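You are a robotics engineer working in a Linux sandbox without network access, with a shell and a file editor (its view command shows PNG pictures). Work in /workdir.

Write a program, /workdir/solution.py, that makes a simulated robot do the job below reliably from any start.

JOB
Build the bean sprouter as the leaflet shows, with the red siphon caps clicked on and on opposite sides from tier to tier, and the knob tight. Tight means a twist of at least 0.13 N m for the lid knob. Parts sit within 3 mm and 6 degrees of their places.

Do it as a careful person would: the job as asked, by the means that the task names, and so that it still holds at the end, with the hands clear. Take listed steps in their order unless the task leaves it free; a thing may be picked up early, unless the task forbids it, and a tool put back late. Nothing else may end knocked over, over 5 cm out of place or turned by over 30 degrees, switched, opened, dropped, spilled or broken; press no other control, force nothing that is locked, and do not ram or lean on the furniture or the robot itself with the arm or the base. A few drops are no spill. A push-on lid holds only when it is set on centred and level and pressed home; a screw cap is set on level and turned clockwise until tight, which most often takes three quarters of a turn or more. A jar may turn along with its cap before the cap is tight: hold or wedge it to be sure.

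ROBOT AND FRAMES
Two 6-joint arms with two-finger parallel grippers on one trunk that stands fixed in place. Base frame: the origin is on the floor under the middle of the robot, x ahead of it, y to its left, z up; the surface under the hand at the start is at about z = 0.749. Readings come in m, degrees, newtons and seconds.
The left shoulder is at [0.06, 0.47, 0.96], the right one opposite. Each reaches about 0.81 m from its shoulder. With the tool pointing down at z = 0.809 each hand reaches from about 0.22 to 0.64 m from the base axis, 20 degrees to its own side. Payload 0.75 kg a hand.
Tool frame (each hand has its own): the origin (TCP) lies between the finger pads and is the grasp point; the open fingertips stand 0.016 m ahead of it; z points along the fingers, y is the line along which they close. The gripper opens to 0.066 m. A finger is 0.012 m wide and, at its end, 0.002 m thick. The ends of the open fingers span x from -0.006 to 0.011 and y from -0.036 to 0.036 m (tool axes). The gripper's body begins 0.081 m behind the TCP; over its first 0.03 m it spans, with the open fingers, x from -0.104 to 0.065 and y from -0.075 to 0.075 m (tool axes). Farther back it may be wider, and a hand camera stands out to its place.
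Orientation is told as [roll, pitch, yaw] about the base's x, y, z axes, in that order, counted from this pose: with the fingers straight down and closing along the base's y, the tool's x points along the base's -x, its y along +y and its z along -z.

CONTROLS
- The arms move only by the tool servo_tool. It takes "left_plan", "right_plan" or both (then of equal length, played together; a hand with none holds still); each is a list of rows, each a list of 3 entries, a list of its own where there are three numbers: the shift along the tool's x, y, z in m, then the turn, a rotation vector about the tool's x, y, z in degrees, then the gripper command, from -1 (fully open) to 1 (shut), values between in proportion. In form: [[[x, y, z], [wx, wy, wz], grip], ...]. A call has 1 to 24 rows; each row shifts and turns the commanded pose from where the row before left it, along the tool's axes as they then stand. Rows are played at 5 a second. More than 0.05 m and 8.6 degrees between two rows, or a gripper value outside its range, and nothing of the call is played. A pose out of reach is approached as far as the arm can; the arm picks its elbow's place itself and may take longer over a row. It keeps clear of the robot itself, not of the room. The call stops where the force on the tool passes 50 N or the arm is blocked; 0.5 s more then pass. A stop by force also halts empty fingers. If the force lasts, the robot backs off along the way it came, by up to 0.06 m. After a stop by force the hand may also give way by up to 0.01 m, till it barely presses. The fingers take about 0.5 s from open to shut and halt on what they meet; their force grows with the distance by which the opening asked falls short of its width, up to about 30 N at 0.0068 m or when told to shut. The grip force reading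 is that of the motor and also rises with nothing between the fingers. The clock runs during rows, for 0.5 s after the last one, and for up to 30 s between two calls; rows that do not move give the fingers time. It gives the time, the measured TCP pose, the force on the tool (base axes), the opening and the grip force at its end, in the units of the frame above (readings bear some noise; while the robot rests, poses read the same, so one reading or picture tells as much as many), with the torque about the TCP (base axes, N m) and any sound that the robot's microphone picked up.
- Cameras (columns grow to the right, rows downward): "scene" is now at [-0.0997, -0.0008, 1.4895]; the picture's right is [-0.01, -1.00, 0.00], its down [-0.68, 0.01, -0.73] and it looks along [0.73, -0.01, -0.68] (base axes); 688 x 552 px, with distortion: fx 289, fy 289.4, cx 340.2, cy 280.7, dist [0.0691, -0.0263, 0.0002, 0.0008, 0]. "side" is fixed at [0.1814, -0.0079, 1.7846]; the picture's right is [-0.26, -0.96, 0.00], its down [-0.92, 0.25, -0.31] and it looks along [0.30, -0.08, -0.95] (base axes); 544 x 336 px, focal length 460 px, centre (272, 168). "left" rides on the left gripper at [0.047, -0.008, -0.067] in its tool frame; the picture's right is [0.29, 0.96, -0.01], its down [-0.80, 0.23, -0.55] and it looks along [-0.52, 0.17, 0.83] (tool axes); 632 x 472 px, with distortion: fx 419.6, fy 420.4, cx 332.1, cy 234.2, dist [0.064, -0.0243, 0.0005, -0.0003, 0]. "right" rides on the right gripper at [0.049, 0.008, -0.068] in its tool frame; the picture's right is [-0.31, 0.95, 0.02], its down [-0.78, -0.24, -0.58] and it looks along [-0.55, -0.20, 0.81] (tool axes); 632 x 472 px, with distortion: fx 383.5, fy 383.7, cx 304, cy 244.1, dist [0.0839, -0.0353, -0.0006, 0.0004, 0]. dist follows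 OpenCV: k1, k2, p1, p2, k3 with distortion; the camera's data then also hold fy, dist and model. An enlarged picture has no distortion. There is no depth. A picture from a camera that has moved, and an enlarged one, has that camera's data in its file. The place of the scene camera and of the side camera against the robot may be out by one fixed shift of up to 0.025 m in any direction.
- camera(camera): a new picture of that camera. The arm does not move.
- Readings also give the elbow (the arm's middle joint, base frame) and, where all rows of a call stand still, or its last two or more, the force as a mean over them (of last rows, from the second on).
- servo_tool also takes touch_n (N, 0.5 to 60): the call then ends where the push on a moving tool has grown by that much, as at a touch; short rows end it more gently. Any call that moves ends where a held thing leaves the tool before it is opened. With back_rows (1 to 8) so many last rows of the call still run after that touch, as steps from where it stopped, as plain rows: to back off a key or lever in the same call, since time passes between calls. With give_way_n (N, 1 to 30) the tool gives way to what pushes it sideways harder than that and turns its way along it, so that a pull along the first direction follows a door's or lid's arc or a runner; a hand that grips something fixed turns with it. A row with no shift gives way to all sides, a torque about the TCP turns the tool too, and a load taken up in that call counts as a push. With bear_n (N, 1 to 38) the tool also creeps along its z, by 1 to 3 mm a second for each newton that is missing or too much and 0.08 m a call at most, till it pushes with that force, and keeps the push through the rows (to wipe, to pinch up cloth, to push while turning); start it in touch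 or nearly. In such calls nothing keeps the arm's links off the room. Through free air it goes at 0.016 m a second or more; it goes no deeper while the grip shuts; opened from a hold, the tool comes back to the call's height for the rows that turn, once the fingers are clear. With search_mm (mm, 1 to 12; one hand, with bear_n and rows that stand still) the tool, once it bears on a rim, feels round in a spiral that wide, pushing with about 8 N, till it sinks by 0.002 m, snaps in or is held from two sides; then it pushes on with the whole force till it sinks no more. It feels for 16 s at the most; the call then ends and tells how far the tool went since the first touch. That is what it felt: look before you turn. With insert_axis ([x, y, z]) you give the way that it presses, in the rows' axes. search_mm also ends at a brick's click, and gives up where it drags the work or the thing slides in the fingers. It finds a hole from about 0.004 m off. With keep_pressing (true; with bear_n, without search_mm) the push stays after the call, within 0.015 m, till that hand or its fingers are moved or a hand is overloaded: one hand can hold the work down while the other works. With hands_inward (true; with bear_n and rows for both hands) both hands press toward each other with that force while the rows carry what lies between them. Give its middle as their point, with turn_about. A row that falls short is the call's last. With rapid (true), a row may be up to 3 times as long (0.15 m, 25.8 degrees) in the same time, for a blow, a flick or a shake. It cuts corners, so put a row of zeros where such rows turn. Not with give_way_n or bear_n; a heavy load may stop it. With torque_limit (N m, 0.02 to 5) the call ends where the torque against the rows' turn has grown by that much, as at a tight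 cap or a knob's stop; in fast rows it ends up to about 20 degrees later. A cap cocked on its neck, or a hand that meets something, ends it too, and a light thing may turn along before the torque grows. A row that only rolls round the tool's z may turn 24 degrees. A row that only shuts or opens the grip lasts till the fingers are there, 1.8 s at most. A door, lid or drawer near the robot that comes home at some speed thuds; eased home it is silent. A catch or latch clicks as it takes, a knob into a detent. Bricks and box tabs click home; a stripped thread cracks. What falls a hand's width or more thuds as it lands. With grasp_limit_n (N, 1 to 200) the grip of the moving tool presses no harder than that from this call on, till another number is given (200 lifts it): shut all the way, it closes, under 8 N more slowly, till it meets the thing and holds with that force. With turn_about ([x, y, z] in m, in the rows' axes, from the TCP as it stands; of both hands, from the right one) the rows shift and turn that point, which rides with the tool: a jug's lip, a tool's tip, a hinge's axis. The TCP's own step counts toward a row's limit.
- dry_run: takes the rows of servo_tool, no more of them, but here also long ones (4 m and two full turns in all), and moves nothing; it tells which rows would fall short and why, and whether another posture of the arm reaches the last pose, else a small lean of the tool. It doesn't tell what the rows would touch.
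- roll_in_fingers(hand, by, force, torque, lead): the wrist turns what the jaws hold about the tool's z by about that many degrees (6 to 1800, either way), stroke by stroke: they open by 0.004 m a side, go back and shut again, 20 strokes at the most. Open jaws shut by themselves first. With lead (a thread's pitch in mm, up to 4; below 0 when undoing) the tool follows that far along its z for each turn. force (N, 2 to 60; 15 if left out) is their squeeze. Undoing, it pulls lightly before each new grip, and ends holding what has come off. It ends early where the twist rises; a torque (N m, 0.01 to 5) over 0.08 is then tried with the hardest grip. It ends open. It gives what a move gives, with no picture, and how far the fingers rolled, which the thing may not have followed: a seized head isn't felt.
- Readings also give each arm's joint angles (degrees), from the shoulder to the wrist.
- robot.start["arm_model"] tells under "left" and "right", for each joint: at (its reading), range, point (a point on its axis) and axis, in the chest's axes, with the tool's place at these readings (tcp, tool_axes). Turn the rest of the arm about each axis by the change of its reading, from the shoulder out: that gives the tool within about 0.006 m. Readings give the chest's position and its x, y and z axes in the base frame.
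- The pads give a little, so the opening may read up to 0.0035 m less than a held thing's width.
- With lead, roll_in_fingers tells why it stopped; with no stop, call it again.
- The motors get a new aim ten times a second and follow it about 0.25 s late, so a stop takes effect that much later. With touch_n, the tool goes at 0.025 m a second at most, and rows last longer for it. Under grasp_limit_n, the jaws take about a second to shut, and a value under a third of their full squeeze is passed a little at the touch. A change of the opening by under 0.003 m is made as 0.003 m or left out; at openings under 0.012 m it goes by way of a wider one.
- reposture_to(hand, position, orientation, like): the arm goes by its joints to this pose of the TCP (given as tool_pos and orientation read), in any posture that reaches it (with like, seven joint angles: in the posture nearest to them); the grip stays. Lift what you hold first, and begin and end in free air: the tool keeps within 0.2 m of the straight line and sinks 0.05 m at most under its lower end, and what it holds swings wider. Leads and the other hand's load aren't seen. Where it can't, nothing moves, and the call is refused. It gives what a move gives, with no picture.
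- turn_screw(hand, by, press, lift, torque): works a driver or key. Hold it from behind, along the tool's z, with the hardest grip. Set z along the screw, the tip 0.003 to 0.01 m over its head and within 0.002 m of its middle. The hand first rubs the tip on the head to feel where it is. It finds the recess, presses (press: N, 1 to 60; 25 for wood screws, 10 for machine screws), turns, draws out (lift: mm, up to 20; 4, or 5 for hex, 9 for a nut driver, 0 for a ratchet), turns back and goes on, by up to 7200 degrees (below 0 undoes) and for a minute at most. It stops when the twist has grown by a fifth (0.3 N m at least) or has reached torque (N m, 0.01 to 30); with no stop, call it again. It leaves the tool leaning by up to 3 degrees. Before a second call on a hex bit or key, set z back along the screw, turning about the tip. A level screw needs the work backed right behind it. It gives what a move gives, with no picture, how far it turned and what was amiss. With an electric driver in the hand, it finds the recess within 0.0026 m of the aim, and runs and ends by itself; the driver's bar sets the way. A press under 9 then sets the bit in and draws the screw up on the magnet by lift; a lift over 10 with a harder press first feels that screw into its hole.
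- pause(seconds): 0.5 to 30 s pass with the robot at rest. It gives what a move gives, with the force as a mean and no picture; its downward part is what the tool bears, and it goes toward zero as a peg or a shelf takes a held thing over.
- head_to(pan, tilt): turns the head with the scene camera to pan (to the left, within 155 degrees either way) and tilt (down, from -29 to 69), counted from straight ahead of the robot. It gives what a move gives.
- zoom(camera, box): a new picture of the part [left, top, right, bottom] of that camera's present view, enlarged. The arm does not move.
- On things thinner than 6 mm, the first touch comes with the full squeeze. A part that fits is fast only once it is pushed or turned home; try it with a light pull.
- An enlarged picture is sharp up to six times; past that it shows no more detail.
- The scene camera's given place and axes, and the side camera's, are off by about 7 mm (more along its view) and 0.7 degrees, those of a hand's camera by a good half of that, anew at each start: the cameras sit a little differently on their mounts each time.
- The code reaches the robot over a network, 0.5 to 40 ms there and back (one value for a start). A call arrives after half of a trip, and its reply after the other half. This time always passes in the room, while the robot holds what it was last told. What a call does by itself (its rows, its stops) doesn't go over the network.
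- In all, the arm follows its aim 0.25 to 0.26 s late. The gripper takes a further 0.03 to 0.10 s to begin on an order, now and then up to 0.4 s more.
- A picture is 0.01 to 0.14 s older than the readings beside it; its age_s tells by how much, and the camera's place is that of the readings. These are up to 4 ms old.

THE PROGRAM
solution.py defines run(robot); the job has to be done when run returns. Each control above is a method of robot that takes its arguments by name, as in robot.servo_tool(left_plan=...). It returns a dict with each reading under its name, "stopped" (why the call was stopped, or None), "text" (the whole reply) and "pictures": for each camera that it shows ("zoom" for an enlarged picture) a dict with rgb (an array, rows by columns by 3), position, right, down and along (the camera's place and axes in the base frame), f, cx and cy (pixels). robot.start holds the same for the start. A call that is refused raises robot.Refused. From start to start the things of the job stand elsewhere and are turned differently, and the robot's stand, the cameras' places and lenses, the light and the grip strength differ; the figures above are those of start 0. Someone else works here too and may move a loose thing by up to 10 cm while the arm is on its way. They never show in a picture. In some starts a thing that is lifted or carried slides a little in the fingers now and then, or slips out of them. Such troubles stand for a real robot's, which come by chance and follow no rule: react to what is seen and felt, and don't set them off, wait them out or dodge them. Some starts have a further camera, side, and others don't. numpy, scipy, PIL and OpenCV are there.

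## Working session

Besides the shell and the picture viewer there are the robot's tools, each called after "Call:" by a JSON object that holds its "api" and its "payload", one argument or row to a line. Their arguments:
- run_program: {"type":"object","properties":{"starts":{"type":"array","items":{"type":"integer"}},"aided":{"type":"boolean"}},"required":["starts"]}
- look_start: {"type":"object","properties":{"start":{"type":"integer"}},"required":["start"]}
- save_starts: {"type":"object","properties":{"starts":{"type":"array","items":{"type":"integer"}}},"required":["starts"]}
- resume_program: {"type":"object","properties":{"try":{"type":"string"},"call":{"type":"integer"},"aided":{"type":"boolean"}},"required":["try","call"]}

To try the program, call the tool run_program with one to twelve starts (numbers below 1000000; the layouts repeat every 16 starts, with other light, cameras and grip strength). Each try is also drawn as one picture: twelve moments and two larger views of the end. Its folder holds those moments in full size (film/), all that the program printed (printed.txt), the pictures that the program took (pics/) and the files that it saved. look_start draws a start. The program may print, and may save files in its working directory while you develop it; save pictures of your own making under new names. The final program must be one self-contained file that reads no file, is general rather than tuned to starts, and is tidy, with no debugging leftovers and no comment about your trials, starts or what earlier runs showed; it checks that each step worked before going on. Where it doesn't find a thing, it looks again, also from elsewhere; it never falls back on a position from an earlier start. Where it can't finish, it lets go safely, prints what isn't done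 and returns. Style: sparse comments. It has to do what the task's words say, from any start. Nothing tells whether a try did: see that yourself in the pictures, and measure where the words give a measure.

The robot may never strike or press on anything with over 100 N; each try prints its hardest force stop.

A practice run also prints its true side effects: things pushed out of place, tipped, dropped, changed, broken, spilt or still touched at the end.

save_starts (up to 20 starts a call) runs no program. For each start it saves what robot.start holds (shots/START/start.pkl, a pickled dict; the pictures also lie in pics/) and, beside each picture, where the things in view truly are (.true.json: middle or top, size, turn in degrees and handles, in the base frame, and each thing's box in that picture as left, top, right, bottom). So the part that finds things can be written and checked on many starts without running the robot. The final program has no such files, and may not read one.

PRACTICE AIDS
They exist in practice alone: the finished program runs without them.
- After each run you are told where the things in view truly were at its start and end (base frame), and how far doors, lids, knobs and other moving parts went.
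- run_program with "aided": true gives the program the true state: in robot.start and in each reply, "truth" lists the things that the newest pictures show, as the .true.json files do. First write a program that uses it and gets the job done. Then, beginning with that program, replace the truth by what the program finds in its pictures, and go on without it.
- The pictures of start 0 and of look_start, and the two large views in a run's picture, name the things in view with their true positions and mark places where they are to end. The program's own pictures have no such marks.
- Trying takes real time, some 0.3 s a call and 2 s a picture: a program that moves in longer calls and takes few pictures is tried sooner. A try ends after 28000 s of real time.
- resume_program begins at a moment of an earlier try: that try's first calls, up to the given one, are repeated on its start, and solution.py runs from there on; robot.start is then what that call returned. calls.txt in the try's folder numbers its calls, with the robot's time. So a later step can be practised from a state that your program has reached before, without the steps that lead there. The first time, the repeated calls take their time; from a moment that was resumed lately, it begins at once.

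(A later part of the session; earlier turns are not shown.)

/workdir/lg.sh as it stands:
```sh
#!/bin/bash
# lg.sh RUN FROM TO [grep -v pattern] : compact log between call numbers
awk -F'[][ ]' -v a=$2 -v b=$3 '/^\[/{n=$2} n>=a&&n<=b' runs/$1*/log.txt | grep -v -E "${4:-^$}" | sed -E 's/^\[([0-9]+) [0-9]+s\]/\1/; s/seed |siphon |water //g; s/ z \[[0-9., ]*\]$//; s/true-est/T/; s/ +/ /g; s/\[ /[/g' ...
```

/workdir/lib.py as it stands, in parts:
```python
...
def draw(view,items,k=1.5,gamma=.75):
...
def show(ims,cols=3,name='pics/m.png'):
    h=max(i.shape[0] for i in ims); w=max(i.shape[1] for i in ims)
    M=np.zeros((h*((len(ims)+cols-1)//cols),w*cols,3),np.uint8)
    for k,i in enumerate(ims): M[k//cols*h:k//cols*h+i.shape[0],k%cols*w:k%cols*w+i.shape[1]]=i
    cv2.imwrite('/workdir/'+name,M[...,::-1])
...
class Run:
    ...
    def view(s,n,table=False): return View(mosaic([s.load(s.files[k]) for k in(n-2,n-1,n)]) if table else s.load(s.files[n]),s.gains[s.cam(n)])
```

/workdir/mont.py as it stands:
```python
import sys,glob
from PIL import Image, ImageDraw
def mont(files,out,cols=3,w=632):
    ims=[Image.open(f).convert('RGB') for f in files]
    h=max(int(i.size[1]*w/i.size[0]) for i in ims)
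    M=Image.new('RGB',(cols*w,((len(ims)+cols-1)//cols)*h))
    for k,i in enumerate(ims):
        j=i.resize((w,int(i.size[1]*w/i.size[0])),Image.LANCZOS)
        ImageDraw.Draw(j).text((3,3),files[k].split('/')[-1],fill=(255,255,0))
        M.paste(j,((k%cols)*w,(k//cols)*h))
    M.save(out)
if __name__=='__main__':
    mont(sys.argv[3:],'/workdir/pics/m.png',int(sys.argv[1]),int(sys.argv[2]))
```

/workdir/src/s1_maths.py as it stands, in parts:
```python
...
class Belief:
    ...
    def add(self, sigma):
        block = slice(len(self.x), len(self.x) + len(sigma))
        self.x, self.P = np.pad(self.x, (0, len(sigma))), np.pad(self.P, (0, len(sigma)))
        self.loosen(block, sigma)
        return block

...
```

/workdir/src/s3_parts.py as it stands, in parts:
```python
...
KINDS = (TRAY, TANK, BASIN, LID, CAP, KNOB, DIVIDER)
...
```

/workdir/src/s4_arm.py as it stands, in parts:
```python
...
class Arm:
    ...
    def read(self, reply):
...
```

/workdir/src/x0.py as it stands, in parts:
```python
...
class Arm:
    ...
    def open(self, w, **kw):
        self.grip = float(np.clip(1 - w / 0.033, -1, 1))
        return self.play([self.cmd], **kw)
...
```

```bash
cd /workdir && cat > ev.sh <<'E'
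#!/bin/bash
# ev.sh RUN [N] : main events
grep -E "FETCH|PLACED|AFTER|PRINT|EXTRA|SURVEY" runs/$1*/log.txt | sed -E 's/^\[([0-9]+) [0-9]+s\]/\1/; s/seed |siphon |water |Setback: //g; s/ +/ /g; s/\[ /[/g; s/votes.*//; s/(AFTER[^]]*\]).*/\1/; s/size [0-9.]+ //; s/([0-9]\.[0-9])[0-9]+/\1/g' | cut -c1-130 | awk -v a=${2:-0} -v b=${3:-9999} '$1>=a&&$1<=b'
E
chmod +x ev.sh; ./ev.sh 019_start18 0 440 | grep -v FETCH; n=$(grep -m1 PRINT runs/019_start18/log.txt | sed -E 's/^\[([0-9]+).*/\1/'); W=200 ./lg.sh 019_start18 $((n-22)) $((n+6))
```

```text
7 SURVEY v7 found 14 missing []
53 AFTER basin [-0.5 -0.9 -0. 0. -0.0 -0.1]
84 PLACED tray [-0.4 -0.5 1.4 -0.2 -0.0 -0.0] slip [0.3 0.2 -0.0 0.1 -0.0 0.0]
89 AFTER tray [-0.1 -0.0 0.6 -0.0 0.1 -0.1]
134 PLACED divider [0.6 0.2 0.3 0.3 -0.1 -0.0] slip [-0.1 -0.1 -0.2 0.0 -0.2 -0. ]
139 AFTER divider [-0.1 -0.6 0.3 -0.4 4.5 0.1]
174 PLACED cap [0.3 0.7 1.3 0.3 0.0 0.1] slip [-0.2 -0.0 -0.2 0.0 -0.7 0.0]
180 EXTRA {'heard': 'snap'}
185 AFTER cap [-0.1 -0.0 -0.1 -0.1 0.0 -0.0]
223 PLACED tray [0.1 -0.0 0.6 -0.2 -0.1 -0.0] slip [0.7 0.3 -0.1 0.1 -0.2 0.0]
228 AFTER tray [0.0 -0.1 -0.0 -0.0 0.0 -0.1]
275 PLACED divider [2.2 1.7 1.1 1.0 -0.6 -0.2] slip [-0.1 -0.0 -0.8 0.3 -1.2 -0.1]
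280 AFTER divider [-1.1 -0. -0.8 -0.1 0.1 0. ]
315 PLACED cap [0.7 0.9 1.4 0.1 0.1 -0.0] slip [-0.2 -0.0 0.1 0.5 -0.2 -0.0]
320 EXTRA {'heard': 'snap'}
325 AFTER cap [-0.1 0.0 -0.0 0.0 0.0 0. ]
361 PLACED tray [-0.0 -0.8 12.7 -0.4 -0.0 -0.3] slip [0.2 0.3 -0.5 -0.2 -0.6 0.2]
361 PRINT the tray is not seen over the tray
366 SURVEY v366 found 0 [] missing []
383 PLACED tray [1.1 -0.4 0.4 -0.2 -0.0 0.3 ] slip [0.7 0.3 -0.8 -0.3 -0.4 0.0]
388 AFTER tray [0.1 0.2 -0.1 -0.0 -0.1 -0.0]
339 v339 left tray held q0.80 s0.10 z0.8 [0.25 0.27 0.74 0.26 0.19 -0.06] T [1.2 -2.6 1.9] yaw -0.2 tilt 0/0.4
339 width 1.7
341 v341 left tray q0.70 s0.48 z1.3 [-0.12 0.13 -0.94 0.01 0.12 -0.22] T [-0.1 -2.9 0.9] yaw 0.2 tilt 0/0.1
341 v341 left tray q0.66 s0.47 z1.2 [-0.14 0.22 -1.01 -0.01 0.15 -0.42] T [-0.1 -2.9 0.9] yaw 0.2 tilt 0/0.1
341 v341 left tray q0.66 s0.47 z1.1 [-0.14 0.24 -1.03 -0.02 0.15 -0.44] T [-0.1 -2.9 0.9] yaw 0.2 tilt 0/0.1
341 v341 left tray held q0.80 s0.10 z0.2 [0. 0.05 -0.02 0.09 -0.04 0.01] T [-1.2 -2.4 -0.2] yaw 0.2 tilt 1/0.5
342 v342 scene tray q0.68 s0.88 z0.9 [-0.24 -0.07 -0.04 0. 0. 0.14] T [-0.2 -2.8 0.8] yaw 0.3 tilt 0/0.1
342 v342 scene tray q0.66 s0.88 z0.3 [-0.35 -0.07 -0.02 -0.01 -0. 0.36] T [-0.2 -2.8 0.8] yaw 0.3 tilt 0/0.1
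342 v342 scene tray q0.66 s0.88 z0.2 [-0.35 -0.03 -0.07 -0.02 -0.01 0.36] T [-0.2 -2.8 0.8] yaw 0.3 tilt 0/0.1
342 v342 scene tray held q0.76 s0.61 z2.2 [0.14 1.47 -0.65 -0.75 -0.6 -0.06] T [-1.1 -2.6 -1.2] yaw 0.1 tilt 1/0.4
342 v342 scene tray held q0.72 s0.61 z0.9 [0.05 0.71 -1.91 -0.65 -0.46 -0.07] T [-1.1 -2.6 -1.2] yaw 0.1 tilt 1/0.4
342 v342 scene tray held q0.80 s0.61 z0.3 [0.05 0.55 -2.35 -0.65 -0.11 -0.09] T [-1.1 -2.6 -1.2] yaw 0.1 tilt 1/0.4
346 lower (-0.0,-0.4,20.4|0.3|2N) (-0.3,0.3,10.4|0.2|1N) (-0.0,-0.5,1.9|0.1|1N) (-0.9,0.3,-1.2|0.2|2N)
347 v347 left tray q0.57 s0.26 z1.0 [0.04 0.48 0.1 0.03 -0.02 0.06] T [-0.2 -2.8 0.8] yaw 0.2 tilt 0/0.1
347 v347 left tray q0.51 s0.26 z0.6 [-0.47 0.58 0.01 0. -0. 0.86] T [-0.2 -2.8 0.8] yaw 0.2 tilt 0/0.1
347 v347 left tray q0.20 s0.28 z1.7 [-12.84 11.72 0.05 0. -0. 0.11] T [-0.2 -2.8 0.8] yaw 0.2 tilt 0/0.1
347 v347 left tray held q0.79 s0.10 z0.2 [-0.01 0.08 0.11 0.02 0.01 -0. ] T [-0.1 -2.2 0.8] yaw 0.1 tilt 0/0.1
347 v347 left tray held q0.79 s0.10 z0.3 [-0.03 0.3 0.33 0.12 0.07 0.07] T [-0.1 -2.2 0.8] yaw 0.1 tilt 0/0.1
347 v347 left tray held q1.00 s0.10 z1.2 [-0.33 9.51 1.85 -4.69 0.7 -1.46] T [-0.1 -2.2 0.8] yaw 0.1 tilt 0/0.1
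348 v348 scene tray q0.45 s0.82 z0.2 [0.01 -0.01 -0. -0. 0. -0.04] T [-0.3 -2.8 0.9] yaw 0.1 tilt 0/0.1
348 v348 scene tray q0.54 s0.83 z2.6 [6.6 -0.16 0. -0. -0.01 0.09] T [-0.3 -2.8 0.9] yaw 0.1 tilt 0/0.1
348 v348 scene tray q0.76 s0.62 z2.9 [6.58 28.41 -0.05 0. -0.01 0.04] T [-0.3 -2.8 0.9] yaw 0.1 tilt 0/0.1
348 v348 scene tray held q0.82 s0.61 z2.0 [0.52 -6.24 -1.76 3.12 -1.04 1.24] T [5.3 -1.8 -2.4] yaw 1.2 tilt 0/3.6
349 lower (-9.2,1.7,-1.0|0.3|-2N)
351 settle (-1.2,-0.0,8.9|0.2|-1N) (-0.2,0.4,8.6|0.2|-1N)
354 lower (0.5,0.2,12.6|0.4|5N) (1.0,-0.0,12.4|0.2|4N) (1.7,-0.2,12.2|0.7|12N)
359 lower (-0.8,0.1,3.6|0.1|-0N) (-0.8,0.0,1.7|0.2|2N) (-0.5,-1.0,-1.1|0.2|2N)
360 v360 left tray q0.00 s0.26 z0.0 [0. 0. -0. 0. -0. 0.] T [-29. 4. 0.8] yaw 0.1 tilt 0/0.2
360 v360 left tray q0.00 s0.27 z0.7 [-1.78 0.01 0.02 -0. 0. 0.07] T [-29. 4. 0.8] yaw 0.1 tilt 0/0.2
360 v360 left tray q0.20 s0.28 z1.7 [-11.05 12.93 0.04 0. -0. -0.08] T [-29. 4. 0.8] yaw 0.1 tilt 0/0.2
360 v360 left tray held q0.79 s0.10 z0.2 [-0.03 0.16 0.17 0.05 0.01 0. ] T [0.6 -3.1 0.3] yaw 0.1 tilt 1/0.3
360 v360 left tray held q0.79 s0.10 z0.4 [-0.06 0.38 0.42 0.21 0.08 0.08] T [0.6 -3.1 0.3] yaw 0.1 tilt 1/0.3
360 v360 left tray held q1.00 s0.10 z1.2 [-0.43 9.34 2.15 -4.2 0.83 -1.48] T [0.6 -3.1 0.3] yaw 0.1 tilt 1/0.3
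361 v361 scene tray q0.11 s0.82 z1.8 [-0.78 -0.01 0.16 -0. -0. -0.03] T [-29. 4. 0.8] yaw 0.1 tilt 0/0.2
361 v361 scene tray q0.27 s0.83 z3.1 [-6.4 -4.75 0.04 -0. 0. -0.09] T [-29. 4. 0.8] yaw 0.1 tilt 0/0.2
361 v361 scene tray q0.75 s0.89 z2.9 [-6.48 -28.37 0. -0. -0.01 -0.19] T [-29. 4. 0.8] yaw 0.1 tilt 0/0.2
361 v361 scene tray held q0.80 s0.61 z1.7 [0.56 -6.62 -2.03 2.98 -0.7 0.79] T [5.8 -1.6 -1.9] yaw 1.4 tilt 1/3.6
361 v361 scene tray held q0.85 s0.62 z1.6 [0.83 -6.86 -2.75 3.6 0.15 0.97] T [5.8 -1.6 -1.9] yaw 1.4 tilt 1/3.6
361 v361 scene tray held q0.87 s0.62 z1.0 [0.73 -7.27 -3.62 3.53 0.64 0.82] T [5.8 -1.6 -1.9] yaw 1.4 tilt 1/3.6
361 PLACED tray [-0.04 -0.8 12.7 -0.44 -0.08 -0.35] slip [0.27 0.32 -0.58 -0.25 -0.66 0.25]
361 PRINT Setback: the tray is not seen over the tray
366 SURVEY v366 found 0 [] missing []
```

```bash
cd /workdir && ./ev.sh 019_start36 0 330
```

```text
7 SURVEY v7 found 14 missing []
26 FETCH basin [536.0 -12.6 795.0] right cost 2.6 [-18.2 53.9 -5.3] lean 16.0 
55 AFTER basin [-0.4 -0.1 -0. -0.0 -0.0 0.2]
55 FETCH tray [395.8 116.0 811.0] left cost 0.1 [54. -3. -4.0] lean 0.0 
91 PLACED tray [0.4 0.1 0.6 0.0 0.0 -0.0] slip [-0.0 0.1 0.0 -0.2 -0.2 -0.1]
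96 AFTER tray [-0.1 -0.0 0.6 -0.0 -0.0 0.0]
96 FETCH divider [543.5 -337.8 794.2] right cost 0.7 [0. 13.0 -0.0] lean 0.0 
138 PLACED divider [0.2 0.2 2.4 0.0 -0.3 0.0] slip [0.5 0.1 -0.2 0.1 1.6 -0.0]
143 AFTER divider [-0.4 0.0 0.3 -0.1 0.7 0.0]
143 FETCH cap [425.7 -300.3 788.0] right cost 0.7 [-1.5 -2.6 0.9] lean 0.0 
174 EXTRA {'heard': 'snap'}
176 PLACED cap [-0.2 0.3 0.2 0.3 0.0 0.0] slip [0.2 -0.0 0.1 0.3 -0.4 0.1]
181 AFTER cap [-0.0 -0.1 0.2 -0.0 0.2 -0.0]
181 FETCH tray [499.7 310.1 810.7] left cost 0.1 [-54. 3. -4.0] lean 0.0 
238 PLACED tray [-15.0 19.9 5.2 -0.4 -0.3 0.1] slip [-0.1 0.2 0.1 -0.3 -0.1 -0.2]
243 AFTER tray [0. 0. 0. 0. 0. 0.]
243 PRINT the tray does not sit in its place
247 SURVEY v247 found 0 [] missing []
247 FETCH tray [337.4 -55.4 833.7] right cost 2.0 [53.9 3. -4.0] lean 0.0 
269 PLACED tray [-0.1 -0.1 13.2 -0.1 0.2 0.1] slip [-0.7 -0.2 8.8 0.4 -0.1 0.0]
269 PRINT the tray is not seen over the tray
274 SURVEY v274 found 1 [('tray', array([460., 0., 790.]))] missing ['cap', 'divider']
277 SURVEY v277 found 1 [('divider', array([441., 54., 781.]))] missing ['cap']
280 SURVEY v280 found 0 [] missing ['cap']
283 SURVEY v283 found 0 [] missing ['cap']
286 SURVEY v286 found 0 [] missing ['cap']
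309 PLACED tray [-0.1 2.4 -2.0 0.2 -0.0 0.1] slip [6.4 -3.2 16.8 1.2 1.1 -0.1]
314 AFTER tray [0.1 -4.4 5.1 -0.1 0.0 -0.2]
314 PRINT the tray does not sit in its place
319 SURVEY v319 found 1 [('tray', array([329., -48., 840.]))] missing ['cap', 'basin']
322 SURVEY v322 found 0 [] missing ['cap', 'basin']
325 SURVEY v325 found 0 [] missing ['cap', 'basin']
328 SURVEY v328 found 0 [] missing ['cap', 'basin']
```

```bash
cd /workdir && cat > vw.py <<'E'
# vw.py RUN:N[:tint] ... : first (nominal) matches drawn on view, beside the tint map
exec(open('lib.py').read())
ims=[];R={}
for a in sys.argv[1:]:
    name,n,*t=a.split(':'); n=int(n); r=R.setdefault(name,None) or Run(name); R[name]=r; v=r.view(n); items=[]; seen=set()
    for m in r.M:
        if m[0]==n and m[7] not in seen:
            seen.add(m[7]); v.clear=np.unpackbits(m[10])[:v.valid.size].reshape(v.valid.shape)
            items.append(([k for k in KINDS if k.name==m[1]][0].shapes,m[5],(255,255,0) if m[2] else (255,0,255)))
    ims.append(draw(v,items,.9))
    if t: ims.append(cv2.resize(np.repeat(np.uint8(np.clip(v.tints[t[0]]*(4 if t[0]=='green' else 2),0,255))[...,None],3,2),None,fx=.9,fy=.9))
show(ims,3 if len(ims)!=4 else 2)
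E
python3 vw.py 019_start18:347:green 019_start18:348:green; W=170 ./lg.sh 019_start36 194 243 "^$" | awk '!s[$1 $4 $5]++ || /lower|settle/' 
```

```text
196 v196 left tray held q0.00 s0.05 z0.0 [0. -0. 0. 0. -0. -0.] T [3.1 -4.2 -0.1] yaw -0.7 tilt 1/0.6
196 width 2.0
198 v198 left tray q0.36 s0.38 z1.2 [-0.21 -1.31 -0.57 -0.13 -0.03 0.21] T [0.3 -1.7 -0.3] yaw -0.0 tilt 0/0.0
198 v198 left tray q0.33 s0.38 z3.7 [10.51 -1.08 0.04 -0.04 -0.32 0.3 ] T [0.3 -1.7 -0.3] yaw -0.0 tilt 0/0.0
198 v198 left tray held q0.00 s0.05 z0.0 [-0. 0. 0. 0. 0. -0.] T [0.1 -1.7 -0.9] yaw -0.1 tilt 1/0.2
199 v199 scene tray q0.63 s0.88 z0.4 [0.05 0.13 0.01 0.01 -0. 0.08] T [0.3 -1.7 -0.3] yaw -0.0 tilt 0/0.0
199 v199 scene tray held q0.93 s0.60 z0.5 [-0.05 0.56 -0.58 -0.24 0.21 0.21] T [0.1 -1.7 -0.9] yaw -0.1 tilt 1/0.2
203 lower (-0.5,-0.3,20.2|0.4|2N) (-0.1,0.3,8.8|0.2|1N) (0.1,0.5,1.4|0.1|1N) (-0.3,1.0,-2.1|0.3|0N)
204 v204 left tray q0.00 s0.10 z0.1 [-0.09 -0.02 -0.01 -0. 0.01 0.02] T [0.5 -1.8 -0.3] yaw -0.1 tilt 0/0.0
204 v204 left tray held q1.00 s0.06 z0.5 [-0.18 0.18 -0.08 0.09 0.02 0.03] T [-0.4 -1.9 -0.3] yaw -0.2 tilt 0/0.3
205 v205 scene tray q0.47 s0.82 z0.2 [-0.01 -0.06 0.01 -0.01 -0. 0.02] T [0.4 -1.8 -0.3] yaw -0.1 tilt 0/0.0
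205 v205 scene tray q0.80 s0.62 z3.4 [-8.35 -32.72 0.09 0. -0.02 0.07] T [0.4 -1.8 -0.3] yaw -0.1 tilt 0/0.0
205 v205 scene tray held q1.00 s0.60 z0.5 [0.16 0.27 -0.14 -0.02 -0.09 0.01] T [-0.4 -1.9 -0.3] yaw -0.3 tilt 0/0.3
206 lower (-7.6,0.7,0.1|0.2|-2N)
209 settle (-1.2,0.2,8.6|0.3|-2N) (-0.4,-0.6,7.3|0.3|0N) (-0.3,-0.5,7.3|0.3|1N)
212 lower (0.4,-0.0,13.3|0.2|0N) (0.7,0.7,11.9|0.4|2N) (1.1,0.5,11.2|0.4|12N)
216 lower (-0.2,-1.0,4.9|0.3|2N) (-0.7,-0.2,-0.7|0.0|2N)
217 v217 left tray q0.00 s0.10 z0.0 [-0. 0. 0. -0. -0. -0.] T [-32.5 6.5 -0.6] yaw -1.1 tilt 0/0.0
217 v217 left tray held q0.00 s0.05 z0.3 [-0.05 0.18 -0.16 0.08 0.01 0.03] T [-0.8 -2.3 -0.1] yaw -0.1 tilt 0/0.1
218 v218 scene tray q0.00 s0.81 z2.5 [-1.1 -0.18 -0.22 -0.01 -0.01 -0.01] T [-32.5 6.5 -0.6] yaw -1.1 tilt 0/0.0
218 v218 scene tray q0.26 s0.81 z3.2 [7.94 1.99 0.05 0. 0.01 -0.52] T [-32.5 6.5 -0.6] yaw -1.1 tilt 0/0.0
218 v218 scene tray q0.78 s0.63 z3.7 [-10.41 -35.21 0.09 -0. -0.01 0.16] T [-32.5 6.5 -0.6] yaw -1.1 tilt 0/0.0
218 v218 scene tray held q1.00 s0.60 z0.8 [-0.06 -0.13 -0.36 0.12 0.03 0.09] T [-0.8 -2.2 -1.1] yaw -0.1 tilt 0/0.1
219 lower (-15.3,8.5,-3.4|0.3|-1N)
223 settle (-8.7,7.7,5.2|0.1|2N) (-6.8,7.2,4.9|0.2|2N) (-5.8,7.3,5.0|0.7|13N) (-5.2,8.8,5.0|0.3|3N)
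225 lower (-4.9,8.7,11.0|0.2|5N) (-4.3,7.8,11.0|0.4|15N)
227 lower 
231 settle (-6.0,11.6,8.9|0.2|-2N) (-5.9,7.3,12.7|0.7|-1N) (-7.9,9.8,5.1|0.6|8N) (-6.3,8.4,5.2|0.1|7N)
232 v232 left tray q0.00 s0.09 z0.0 [0. -0. 0. -0. -0. -0.] T [-7. 6. 41.3] yaw -0.2 tilt 0/0.0
232 v232 left tray held q1.00 s0.06 z0.5 [-0.08 0.07 -0.03 -0.04 -0.01 -0.09] T [-0.8 -2.4 -0.1] yaw -0.3 tilt 0/0.1
233 v233 scene tray q0.22 s0.83 z2.0 [-0.84 -0.05 0.01 -0.01 0.01 -0.04] T [-7. 6. 42.3] yaw -0.2 tilt 0/0.0
233 v233 scene tray q0.24 s0.82 z1.6 [-0.9 -4.04 0.03 -0.01 0. -0.02] T [-7. 6. 42.3] yaw -0.2 tilt 0/0.0
233 v233 scene tray q0.76 s0.63 z2.6 [-0.87 -25.97 0.04 -0.01 0.05 0.18] T [-7. 6. 42.3] yaw -0.2 tilt 0/0.0
233 v233 scene tray held q0.99 s0.60 z1.0 [0.34 0.05 0.17 0.27 -0.11 0.09] T [-0.7 -2.4 0.9] yaw -0.2 tilt 0/0.1
233 lower 
237 settle (-18.0,17.4,6.9|0.4|0N) (-16.4,18.3,5.1|0.4|1N) (-14.4,17.5,5.0|0.9|10N) (-14.1,18.7,5.0|0.5|4N)
238 lower (-13.8,18.7,10.8|0.6|13N)
238 PLACED tray [-15.02 19.97 5.22 -0.44 -0.33 0.12] slip [-0.13 0.26 0.13 -0.35 -0.16 -0.26]
242 v242 left tray q0.00 s0.11 z0.0 [0. -0. 0. 0. 0. 0.] T [-95.8 16.5 -36.9] yaw -0.5 tilt 0/0.1
243 v243 scene tray q0.00 s0.93 z0.6 [-0.09 0.48 0.31 -0.13 0.03 -0.15] T [-95.8 16.5 -36.9] yaw -0.5 tilt 0/0.1
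243 v243 scene tray q0.20 s0.99 z4.9 [0.25 -7.71 -8.14 3.95 -0.88 -0.67] T [-95.8 16.5 -36.9] yaw -0.5 tilt 0/0.1
243 v243 scene tray q0.26 s0.93 z3.3 [-16.39 -8.28 -8.98 2.12 -4.21 -3.29] T [-95.8 16.5 -36.9] yaw -0.5 tilt 0/0.1
243 AFTER tray [0. 0. 0. 0. 0. 0.] [13.71 2.3 -0.19 6.46]
243 PRINT Setback: the tray does not sit in its place
```

View /workdir/pics/m.png

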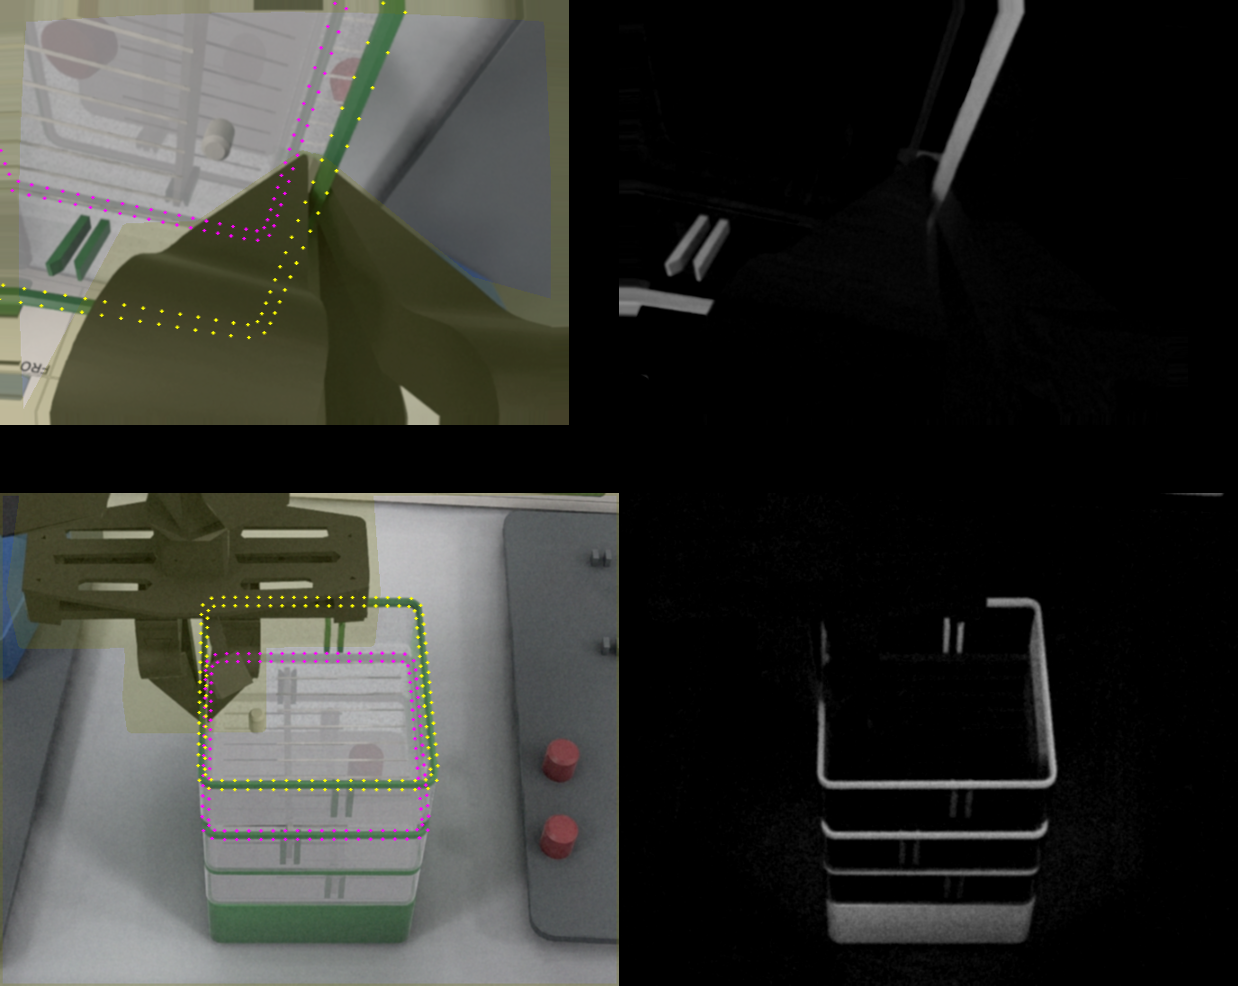

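```bash
cd /workdir && W=170 ./lg.sh 019_start18 383 412 | awk '!s[$1 $4 $5]++ || /lower|settle/'; echo; ./ev.sh 019_start37 0 660 | grep -v -E "FETCH|snap" | cut -c1-100; echo; ./ev.sh 019_start38 0 990 | grep -v -E "FETCH|snap|EXTRA" | cut -c1-100
```

```text
383 lower (-0.8,-1.0,12.0|0.4|2N) (0.5,-0.4,9.7|0.3|2N) (0.6,0.0,6.7|0.2|3N) (0.7,-0.2,6.3|0.3|9N) (0.8,-0.5,6.2|0.4|11N)
383 PLACED tray [1.11 -0.45 0.43 -0.28 -0.05 0.3 ] slip [0.71 0.32 -0.85 -0.33 -0.49 0.05]
387 v387 left tray q0.96 s0.33 z1.3 [-0.47 -1.47 -0.15 -0.11 -0.01 -0.06] T [0.9 -2.8 0.7] yaw -0.6 tilt 0/0.2
388 v388 scene tray q0.98 s0.88 z0.7 [-0.12 0.22 -0.17 0.06 0. -0.02] T [-0.5 -2.3 0.7] yaw -0.5 tilt 0/0.3
388 AFTER tray [0.14 0.27 -0.11 -0.09 -0.12 -0.06] [22.93 5.19 -0.6 -1.21]
388 FETCH divider [447.42 -276.11 787.37] size 1.0118 right cost 0.77 [0. 13.19 -0.14] lean 0.0 votes [0. 0. 0. 0.]
391 v391 right divider q0.99 s1.00 z1.3 [0.05 -0.18 0.46 -0.04 -0.33 0. ] T [-0.4 -2.9 0.8] yaw 0.1 tilt 0/0.1
395 lower (-0.5,0.4,21.4|0.5|2N) (0.9,0.3,9.1|0.2|3N) (0.2,-0.1,0.6|0.2|2N) (-0.7,0.5,-0.9|0.4|2N)
396 v396 right divider q0.98 s0.55 z0.9 [-0.11 -0.01 0.33 0.02 -0.24 -0.1 ] T [-0.5 -2.9 0.8] yaw 0.1 tilt 0/0.1
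400 lower (-0.3,0.0,15.3|0.1|2N) (0.0,-0.2,9.1|0.2|2N) (0.3,-1.0,2.3|0.1|1N) (0.0,-0.3,0.2|0.1|2N)
403 v403 right divider held q0.97 s0.30 z0.5 [-0.15 0.09 0.4 0.05 -0.31 0.04] T [-0.3 -2.9 1.2] yaw 0.0 tilt 0/0.1
403 width 1.9
405 v405 right tray q0.94 s0.58 z0.3 [0.01 0.26 -0.07 0.05 -0.02 0.04] T [-0.2 -2.2 0.8] yaw -0.5 tilt 0/0.2
405 v405 right divider held q0.67 s0.30 z0.5 [0.04 0.01 0.08 -0.34 0.23 0.04] T [-1.1 -2.3 0.7] yaw -0.2 tilt 1/0.8
406 v406 scene tray q0.92 s0.73 z0.5 [0.16 -0.07 -0.07 -0.02 -0.01 0. ] T [-0.1 -2.1 0.8] yaw -0.5 tilt 0/0.2
406 v406 scene divider held q0.39 s0.31 z1.6 [-1.8 -0.04 -2.53 -0.02 -1. 0.04] T [7.1 -3.9 -10. ] yaw -3.8 tilt 1/8.8
411 lower (-2.2,-0.1,27.3|4.3|-3N) (-0.1,-0.2,17.7|1.4|-2N) (0.2,0.9,8.9|0.4|2N) (-0.1,0.2,0.6|0.4|2N) (-0.2,-0.1,-3.4|0.3|-0N)
412 v412 right tray q0.94 s0.53 z1.9 [0.08 -0.68 -0.65 -0.05 -0.01 -0.1 ] T [0.9 -2.3 0.7] yaw 0.4 tilt 0/0.1
412 v412 right divider held q0.48 s0.29 z1.3 [0.29 -1.84 -4.62 2.98 -0.25 0.63] T [1.5 -3.1 -14.3] yaw 0.2 tilt 14/0.0

7 SURVEY v7 found 14 missing []
28 PRINT the basin is not where it was
32 SURVEY v32 found 1 [('basin', array([582., -60., 797.]))] missing []
61 AFTER basin [4.3 1.3 0. 0.0 -0.0 -0.3]
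94 PLACED tray [0.6 0.2 -0.0 -0.2 -0.1 0.1] slip [0.4 0.2 0.4 -0.4 -0.1 -0.1]
99 AFTER tray [0.0 0.0 0.0 -0.0 -0.0 0.0]
141 PLACED divider [1.0 0.3 1.7 0.1 -0.3 -0.0] slip [-0.2 0.0 -0.2 0.0 -0.2 0.0]
146 AFTER divider [-0.8 0.0 0.3 0.3 0.0 0.0]
179 PLACED cap [-0.0 1.1 1.3 0.2 -0.2 0.3] slip [-0.0 0.1 -0.1 1.8 -0.6 0. ]
185 AFTER cap [-0.1 0.0 0.1 0.2 0.2 -0.0]
217 PLACED tray [0.0 -0.8 0.7 -0.5 -0.2 0.0] slip [-0.2 0.1 -0.1 -0.5 0.1 -0.1 ]
222 AFTER tray [0.2 0.1 -0.1 -0.1 -0.0 -0.0]
264 PLACED divider [0.8 0.8 2.9 0.3 -0.2 0.1] slip [0.4 0.2 -2.0 0.3 -0.3 0.0]
269 AFTER divider [-0.3 -0.1 0.9 0.2 -0.1 -0.2]
304 PLACED cap [1.6 1.0 0.4 0.3 -0.4 0.0] slip [-0.1 0.1 0. 1.4 -0.7 0.0]
309 AFTER cap [-0.0 -0.1 0.0 -0.2 -0.1 0.0]
344 PLACED tray [0.2 -1.2 1.1 -0.4 -0.2 0.1] slip [0.6 0.1 -0.2 -0.4 0.1 -0.1]
349 AFTER tray [-0.4 -0.3 -0.0 0.0 0.0 -0.0]
395 PLACED divider [0.1 0.4 2.4 0.3 -0.2 -0.1] slip [0.5 0.1 -0.4 0.2 0.5 -0.2]
400 AFTER divider [-0.6 0.0 -0.1 0.2 0.0 0.0]
431 PLACED cap [1.0 0.7 1.6 0.2 -0.3 -0.0] slip [0.3 -0.1 0.0 -0.3 -0.2 -0.0]
437 AFTER cap [-0.1 0.0 0.1 0.1 0.1 0.0]
466 PLACED tank [-0.2 -0.8 1.4 -0.2 -0.1 -0.3] slip [0.1 0.2 -0.6 -0.7 0.3 -0.0]
471 AFTER tank [0.2 0.0 0.1 -0.2 -0.1 -0.1]
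504 PLACED cap [0.6 0.9 0.4 0.4 -0.1 -0.1] slip [1.4 -0.1 0.5 0.4 -1.4 0.0]
511 AFTER cap [-0.1 -4.1 -5.1 -1.8 -1.4 -0.9]
511 PRINT the cap does not sit in its place
515 SURVEY v515 found 0 [] missing []
531 PLACED cap [-1.8 -2.5 40.8 -1.7 0.4 0.3] slip [-1.3 -0.0 1.2 0.4 -1.1 0.0]
531 PRINT the cap is not seen over the tank
536 SURVEY v536 found 0 [] missing ['tank']
539 SURVEY v539 found 0 [] missing ['tank']
542 SURVEY v542 found 0 [] missing ['tank']
545 SURVEY v545 found 0 [] missing ['tank']
548 SURVEY v548 found 0 [] missing ['tank']
571 PRINT no tank was found
576 SURVEY v576 found 1 [('tank', array([616., -646., 787.]))] missing ['cap']
579 SURVEY v579 found 0 [] missing ['cap']
582 SURVEY v582 found 0 [] missing ['cap']
585 SURVEY v585 found 0 [] missing ['cap']
588 SURVEY v588 found 0 [] missing ['cap']
592 SURVEY v592 found 0 [] missing ['cap']
595 SURVEY v595 found 0 [] missing ['cap']
598 SURVEY v598 found 0 [] missing ['cap']
601 SURVEY v601 found 0 [] missing ['cap']
636 PLACED tank [0.1 0.4 0.5 0.1 -0.2 0.1 ] slip [0.0 -0.2 -0.0 0.9 0.0 0.2]
641 AFTER tank [-0.1 0.0 0.1 -0.0 -0.2 0.0]
641 PRINT no cap was found
645 SURVEY v645 found 0 [] missing ['cap']
648 SURVEY v648 found 0 [] missing ['cap']
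651 SURVEY v651 found 0 [] missing ['cap']
654 SURVEY v654 found 0 [] missing ['cap']
657 SURVEY v657 found 0 [] missing ['cap']

7 SURVEY v7 found 14 missing []
56 AFTER basin [-1.1 -2. -0. -0. -0. 0.2]
63 PRINT the tray is not where it was
67 SURVEY v67 found 0 [] missing []
117 PLACED tray [0.3 -0.4 0.8 -0.4 -0.1 0.1] slip [-0.2 0.1 0.7 -0.2 0.2 -0.0]
122 AFTER tray [0.0 -0.1 0.3 -0.0 -0.0 -0.0]
170 PLACED divider [0.7 0.2 0.6 0.2 -0.0 -0.2 ] slip [-0.1 -0.0 -0.1 -0.2 -0.0 0.1]
175 AFTER divider [-0.6 0.2 -0.8 -0.0 0.0 0.1]
207 PLACED cap [0.7 0.5 1.5 0.2 0.0 -0.0] slip [0.0 -0.1 0.2 -0.5 -0.7 -0.0]
219 AFTER cap [0.1 -0.0 1.2 -0.1 0.7 -0.0]
266 PLACED tray [0.5 0.0 -0.0 -0.0 0. -0.0] slip [0.2 0.1 1.0 -0.1 0.5 -0.1]
271 AFTER tray [-0.0 -0.1 -0.2 -0.0 0.0 -0.1 ]
315 PLACED divider [-0.4 0.7 2.1 -0.1 -0.1 0.0] slip [-1.9 0.1 -1.8 -0.3 0.6 0.1]
320 AFTER divider [-0.8 -0.0 -0.7 0.1 0.1 0.0]
352 PLACED cap [1.4 0.9 0.8 0.3 -0.1 -0.1] slip [0.0 -0.0 0.9 0.4 -1.5 0.0]
365 AFTER cap [-0.3 0.1 1.0 -0.0 -0.5 0.0]
396 PLACED tray [0.0 1.1 -0.1 0.3 -0.0 0.1] slip [0.0 -0.2 0.8 0.5 -0.0 0.2]
401 AFTER tray [-0.2 0.0 -0.3 -0.0 0.0 0.1]
402 PRINT the right arm was stopped: stopped in row 23 (right hand): the force on the tool passed it
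406 SURVEY v406 found 0 [] missing []
407 PRINT the right arm was stopped: stopped in row 16 (right hand): the force on the tool passed it
411 SURVEY v411 found 1 [('divider', array([554., -127., 799.]))] missing []
449 PLACED divider [1.0 0.3 0.4 0.0 -0.3 -0.2] slip [0.4 0.0 -0.1 0.1 -0.2 0.1]
454 AFTER divider [-0.2 1.9 -1.6 -0.9 0.7 0.6]
483 PLACED cap [0.8 1.7 1.8 0.4 -0.1 -0.2] slip [0.4 -0. 0.6 0.0 0.2 -0.0]
495 AFTER cap [-0.0 0.1 1.4 -0.0 0.2 -0. ]
517 PRINT the right arm was stopped: stopped in row 1 (right hand): the force on the tool passed its
521 SURVEY v521 found 0 [] missing []
552 PLACED cap [0.6 0.7 0.8 0.3 -0.3 -0.0] slip [-0.5 -0.0 0.1 0.6 -0.8 0. ]
566 AFTER cap [-0.2 -0.1 1.3 -0.5 0.4 0.0]
585 PRINT the right arm was stopped: stopped in row 1 (right hand): the force on the tool passed its
589 SURVEY v589 found 0 [] missing []
618 PLACED cap [0.3 1.1 1.5 0.3 0.0 0.4] slip [0.1 -0.0 -0.5 0.2 -0.3 -0.0]
633 AFTER cap [-0.0 -0.3 1.4 -0.3 0.2 0.0]
685 PLACED tank [0.4 -0.5 0.0 -0.3 -0.1 0.0] slip [-0.4 0.0 -0.4 -0.1 0.1 -0.1]
690 AFTER tank [-0.1 0. 0.0 0.2 0.0 -0.0]
726 PLACED cap [0. 0.9 0.1 0.3 -0.2 -0.1] slip [-0.8 -0.0 0.7 -0.1 -0.1 -0.0]
738 AFTER cap [0.1 0.8 -1.5 1.2 0.7 0.1]
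777 PLACED lid [-0.2 0.3 0.2 -0.3 -0.4 -0.1 ] slip [-0.3 -0.0 0.1 0.0 -0.2 -0.9]
782 AFTER lid [-0.3 0.0 0.0 0.0 -0.0 -0.1]
817 PLACED lid knob [-0.8 0.1 3.8 0.6 -0.1 0.0] slip [0.2 0.2 0.4 -0.4 0.0 -0.0]
822 AFTER lid knob [-0.0 -0.0 2.7 0.2 -0.0 0.1 ]
860 PRINT row 2 steps farther than a row can; nothing moved
864 SURVEY v864 found 0 [] missing []
903 PRINT row 2 steps farther than a row can; nothing moved
907 SURVEY v907 found 0 [] missing []
945 PRINT row 2 steps farther than a row can; nothing moved
949 SURVEY v949 found 0 [] missing []
981 PRINT The sprouter is built.
```

```bash
cd /workdir && W=150 ./lg.sh 019_start18 406 406; echo; W=200 ./lg.sh 019_start37 504 511; echo; W=400 ./lg.sh 019_start38 207 232 | grep -E "press|lower|EXTRA"; W=400 ./lg.sh 019_start38 483 517 | grep -E "press|lower|EXTRA|settle"; grep -E "snap" runs/019_start38/log.txt | cut -c1-12 | tr '\n' ' '; grep TWIST runs/019_start38/log.txt | cut -c1-420; W=160 ./lg.sh 019_start38 57 63; sed -n '401,403p' runs/019_start38/calls.txt | cut -c1-100
```

```text
406 v406 scene tray q0.92 s0.73 z0.5 [0.16 -0.07 -0.07 -0.02 -0.01 0. ] T [-0.1 -2.1 0.8] yaw -0.5 tilt 0/0.2
406 v406 scene divider held q0.39 s0.31 z1.6 [-1.8 -0.04 -2.53 -0.02 -1. 0.04] T [7.1 -3.9 -10. ] yaw -3.8 tilt 1/8.8
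406 v406 scene divider held q0.39 s0.31 z1.6 [-2.01 -0.15 -2.41 -0.09 -0.83 -0.15] T [7.1 -3.9 -10. ] yaw -3.8 tilt 1/8.8
406 v406 scene divider held q0.80 s0.25 z1.6 [0.37 -1.73 4.44 -6.07 5.37 -2.75] T [7.1 -3.9 -10. ] yaw -3.8 tilt 1/8.8

504 lower (-0.0,-0.8,16.8|0.3|2N) (-0.5,-0.7,15.9|0.4|0N) (-0.3,-0.4,12.8|0.2|0N) (0.2,0.5,11.4|0.3|3N) (0.2,0.4,9.3|0.4|2N) (0.2,0.7,7.2|0.4|1N) (0.7,1.0,6.4|0.4|9N)
504 PLACED cap [0.66 0.96 0.44 0.4 -0.16 -0.13] slip [1.44 -0.16 0.57 0.44 -1.49 0.08]
506 EXTRA {'heard': 'snap'}
506 press (0.1,-0.1,-0.2|0.1|11N) (-0.2,-0.3,-1.1|0.1|11N)
510 v510 right tank q0.98 s0.62 z0.4 [0.25 -0.52 0.11 -0.04 -0. -0.07] T [2.2 4.9 2.8] yaw -0.3 tilt 0/0.2
510 v510 right cap q0.62 s1.00 z1.0 [-0.3 -0.3 -2.16 -0.25 -0.15 0.03] T [1.7 4.6 3. ] yaw 14.8 tilt 0/0.2
510 v510 right cap q0.87 s1.00 z4.5 [-0.52 -0.66 -4.39 -5.3 7.52 -0.35] T [1.7 4.6 3. ] yaw 14.8 tilt 0/0.2
511 v511 scene tank q1.00 s0.79 z1.2 [0.01 -0.42 -0.43 0.05 0.05 -0.11] T [1.7 4.5 2.7] yaw -0.2 tilt 0/0.2
511 v511 scene cap q0.50 s1.00 z1.6 [0.47 0.77 2.99 -0.09 -0.02 -0.3 ] T [2.5 6.5 6.3] yaw 16.2 tilt 0/10.2
511 v511 scene cap q0.60 s1.00 z2.0 [2.21 -0.26 0.71 0.57 -3.54 0.41] T [2.5 6.5 6.3] yaw 16.2 tilt 0/10.2
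511 v511 scene cap q0.82 s1.00 z2.8 [7.54 -3.22 -6.4 4.16 -13.08 0.61] T [2.5 6.5 6.3] yaw 16.2 tilt 0/10.2
511 AFTER cap [-0.19 -4.1 -5.13 -1.89 -1.45 -0.92] 
511 PRINT Setback: the cap does not sit in its place

207 lower (0.3,0.4,16.9|0.3|2N) (-0.1,0.4,15.3|0.4|1N) (-0.1,-0.1,13.3|0.2|1N) (-0.4,-0.8,9.2|0.3|1N) (-0.2,-1.0,7.5|0.4|2N) (0.3,-0.5,7.5|0.2|3N) (0.6,0.4,7.5|0.2|9N) (0.7,0.5,7.5|0.2|10N)
214 press (0.1,-0.1,-0.1|0.1|15N) (0.1,-0.1,-0.3|0.3|20N) (-0.0,-0.2,-0.2|0.3|19N) (0.1,-0.5,-0.9|0.4|23N) (-0.3,-0.7,-1.5|0.4|23N) (-0.5,-1.2,-3.8|0.4|24N) (-0.6,-1.7,-5.4|0.4|24N)
225 lower (0.4,0.8,35.2|0.4|2N) (0.1,-0.1,26.2|0.1|2N) (-0.2,-0.3,15.9|0.1|3N) (-0.1,0.2,5.5|0.1|3N) (-0.2,0.5,0.2|0.1|2N)
230 lower (-0.4,0.4,9.3|0.2|2N) (-1.0,0.1,7.4|0.2|4N) (-0.9,0.2,7.4|0.3|4N) (-0.6,0.5,7.4|0.4|8N) (-0.5,0.4,7.0|0.5|17N)
483 lower (-0.2,0.2,19.2|0.4|2N) (-0.7,-0.1,14.8|0.4|-1N) (-0.2,0.2,13.8|0.1|2N) (0.1,-0.0,12.8|0.2|1N) (0.1,0.0,10.0|0.2|2N) (0.3,0.2,8.0|0.3|2N) (0.6,0.6,7.7|0.3|4N) (0.8,1.7,7.8|0.5|14N)
490 press (-0.1,-0.4,-0.1|0.1|16N) (-0.1,-0.8,-0.4|0.3|16N) (-0.2,-0.9,-0.4|0.2|20N) (-0.4,-1.2,-0.9|0.3|25N) (-0.4,-1.7,-1.6|0.3|25N) (-0.7,-1.8,-2.4|0.2|24N) (-1.2,-2.9,-5.1|0.1|28N)
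501 lower (1.6,1.3,34.6|0.3|1N) (-0.0,-0.2,23.9|0.4|1N) (-0.0,0.4,14.9|0.1|3N) (-1.3,-1.1,5.0|0.1|2N) (-0.9,-0.6,-1.8|0.3|3N)
503 settle (-1.2,-0.3,4.3|0.4|1N) (0.5,0.6,4.7|0.3|2N)
505 lower (1.6,1.2,8.6|0.7|9N) (1.7,1.3,8.6|0.8|10N)
517 EXTRA {'stopped': 'stopped in row 1 (right hand): the force on the tool passed its limit at 50 N (the readings are from after the stop); the commanded pose is now the measured one'}
517 press (-0.1,0.0,-0.0|0.2|11N) (0.8,-0.9,-0.9|0.0|17N) (1.0,-1.7,-0.8|0.1|18N) (0.9,-1.8,-0.8|0.1|22N) (0.9,-1.9,-0.8|0.1|24N) (0.8,-1.9,-0.8|0.1|30N) (0.9,-1.9,-0.8|0.0|32N) (0.5,-2.1,-0.8|0.1|36N) (0.5,-2.2,-0.7|0.1|37N) (0.4,-2.3,-0.7|0.0|42N) (0.4,-2.3,-0.7|0.0|41N) (0.4,-2.4,-0.3|0.1|6N)
[233 242s]   [360 358s]   [653 624s]   [733 704s]   [860 840s] TWIST -54/-6N/-0.05o -150/5N/0.00o -150/4N/0.01o -150/4N/0.02o -150/0N/-0.03 -134/5N/0.06 -118/-0N/0.02 -102/4N/0.01 -86/10N/0.01 -70/2N/0.02 -54/8N/0.04 -38/5N/0.03 -22/10N/0.06 -6/2N/0.04 10/0N/0.05 26/3N/0.04 42/9N/0.05 58/9N/0.02 74/11N/0.06 90/0N/0.00 106/2N/0.04 122/5N/0.02 138/4N/0.01 154/12N/0.01 154/1N/0.01 154/-1N/-0.04o 154/1N/-0.03o 154/0N/-0.04o 154/-5N/-0.01o
[903 895s] TWIST -87/-5N/-0.02o -150/4N/-0.01o -151/-3N/0.00o -150/3N/-0.01o -150/2N/0.02 -134/5N/0.03 -119/7N/0.04 -102/4N/0.02 -87/5N/0.01 -70/3N/0.01 -54/6N/0.03 -38/5N/0.00 -22/4N/0.02 -6/8N/0.05 10/5N/0.03 26/6N/0.02 41/9N/0.07 57/1N/0.05 74/11N/0.00 90/6N/0.04 106/1N/0.03 122/6N/0.02 138/12N/0.03 154/9N/0.03 154/8N/0.05 154/2N/0.02o 154/-0N/0.02o 154/1N/0.01o 154/-5N/-0.03o
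[945 950s] TWIST -87/-5N/-0.02o -150/4N/-0.06o -150/-1N/-0.02o -150/-1N/0.02o -150/0N/-0.04 -134/1N/0.01 -118/1N/0.04 -102/7N/0.04 -86/3N/0.04 -70/1N/0.01 -54/6N/0.01 -38/1N/0.03 -22/12N/0.03 -6/3N/0.03 10/9N/0.00 26/4N/0.04 42/9N/0.01 58/8N/0.01 74/4N/0.05 90/5N/0.02 106/-0N/0.03 122/4N/0.00 138/12N/0.01 154/9N/0.04 154/0N/0.00 154/0N/0.02o 154/-1N/0.01o 154/-3N/0.01o 154/-5N/0.01o
[980 991s] TWIST -87/-4N/-0.03o -150/3N/0.01o -150/4N/-0.03o -150/-2N/0.05o -150/-0N/0.02 -134/0N/0.04 -118/6N/0.01 -102/5N/0.05 -86/2N/0.01 -70/3N/0.04 -55/6N/0.17 -54/8N/0.13 -53/11N/0.16 -52/12N/0.13 -52/20N/0.13 -51/15N/0.13 -50/15N/0.16 -50/12N/0.15 -49/20N/0.11 -34/9N/0.45 -34/13N/0.42 -34/-0N/-0.03 -34/0N/-0.02o -34/-6N/0.02o
59 v59 left tray q1.00 s0.33 z0.3 [-0.13 0.5 -0.06 0.04 -0.01 0.03] T [0.8 -3.7 -1.3] yaw -0.2 tilt 0/0.0
62 lower (0.6,-1.1,20.8|0.4|3N) (0.1,0.0,8.5|0.4|2N) (0.7,-0.0,-0.8|0.3|3N)
63 v63 left tray q0.00 s0.19 z0.0 [-0. 0. 0. -0. -0. -0.] T [43.8 -10.9 -1.3] yaw -1.2 tilt 0/0.0
63 v63 left tray q0.00 s0.19 z0.0 [-0. 0. 0. -0. -0. -0.] T [43.8 -10.9 -1.3] yaw -1.2 tilt 0/0.0
63 PRINT Setback: the tray is not where it was
401 398.8 s zoom
402 403.8 s servo_tool
403 407.1 s servo_tool
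```

```bash
cd /workdir && ./ev.sh 019_start38 360 412 | grep FETCH; W=420 ./lg.sh 019_start38 566 585 | grep -E "press|lower|settle" | tail -3;  W=420 ./lg.sh 019_start38 633 654 | grep -E "press|lower|settle"| tail -3; W=420 ./lg.sh 019_start38 726 734 | grep -E "press"; ls runs/019_start38/film | tr '\n' ' '; python3 mont.py 1 1500 runs/019_start38/v0406.jpg runs/019_start38/v0411.jpg
```

```text
365 FETCH tray [413.9 -292.6 819.1] right cost 0.2 [-53.9 -3. -4.0] lean 0.0 
401 FETCH divider [679.1 -577.4 802.7] right cost 2.7 [-0. 16.4 0.3] lean 16.0 
406 FETCH divider [681.3 -577.5 805.8] right cost 2.7 [-0. 16.4 0.3] lean 16.0 
411 FETCH divider [553.8 -126.6 799.0] right cost 1.3 [0. 14.7 0.2] lean 8.0 
572 lower (0.6,-0.8,32.1|0.2|1N) (-0.6,0.2,24.8|0.4|-0N) (-0.2,0.8,15.0|0.5|2N) (-0.7,0.3,5.4|0.3|1N) (-0.1,0.5,-0.4|0.1|1N)
574 lower (0.3,0.3,9.9|0.1|3N) (1.3,0.3,7.8|0.4|11N)
585 press (0.3,0.2,-0.2|0.3|11N) (0.7,-0.7,-0.7|0.2|16N) (0.5,-1.2,-0.7|0.3|18N) (0.0,-2.0,-0.9|0.3|19N) (-0.1,-2.0,-0.8|0.3|23N) (-0.1,-2.1,-0.8|0.3|27N) (-0.3,-2.2,-0.8|0.3|32N) (-0.5,-2.2,-0.8|0.3|34N) (-0.8,-2.1,-0.9|0.3|37N) (-0.8,-2.2,-0.9|0.3|42N) (-0.1,-2.8,-0.2|0.4|6N)
639 lower (-0.2,-0.4,34.9|0.3|2N) (-0.8,-0.1,23.8|0.1|2N) (-0.3,0.4,11.6|0.4|0N) (-0.1,0.9,2.7|0.1|3N) (-0.1,0.4,-0.2|0.1|2N)
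643 lower (-0.0,-0.4,9.5|0.1|2N) (0.4,-0.0,8.9|0.2|3N) (0.7,0.7,7.8|0.4|4N) (1.3,1.6,7.5|0.7|13N)
653 press (0.0,0.1,0.1|0.1|13N) (0.5,-1.0,-0.3|0.2|18N) (0.6,-1.4,-0.4|0.1|18N) (0.6,-1.4,-0.3|0.2|21N) (0.1,-1.4,-0.3|0.2|21N) (-0.4,-1.8,-0.4|0.2|27N) (-0.4,-1.9,-0.4|0.3|31N) (-0.4,-2.0,-0.3|0.3|30N) (-0.4,-2.0,-0.3|0.3|35N) (-0.1,-1.4,-1.3|0.3|43N)
733 press (0.2,-0.3,-0.0|0.4|18N) (0.3,-0.3,-0.0|0.4|19N) (0.4,-0.2,-0.1|0.6|24N) (0.4,-0.1,-0.1|0.6|23N) (0.5,0.2,-0.7|0.7|29N) (0.4,0.2,-1.6|0.9|29N) (0.6,0.4,-2.8|0.9|30N)
00_0s.png 01_36s.png 02_77s.png 03_116s.png 04_162s.png 05_224s.png 06_347s.png 07_485s.png 08_635s.png 09_743s.png 10_869s.png 11_995s.png 
```

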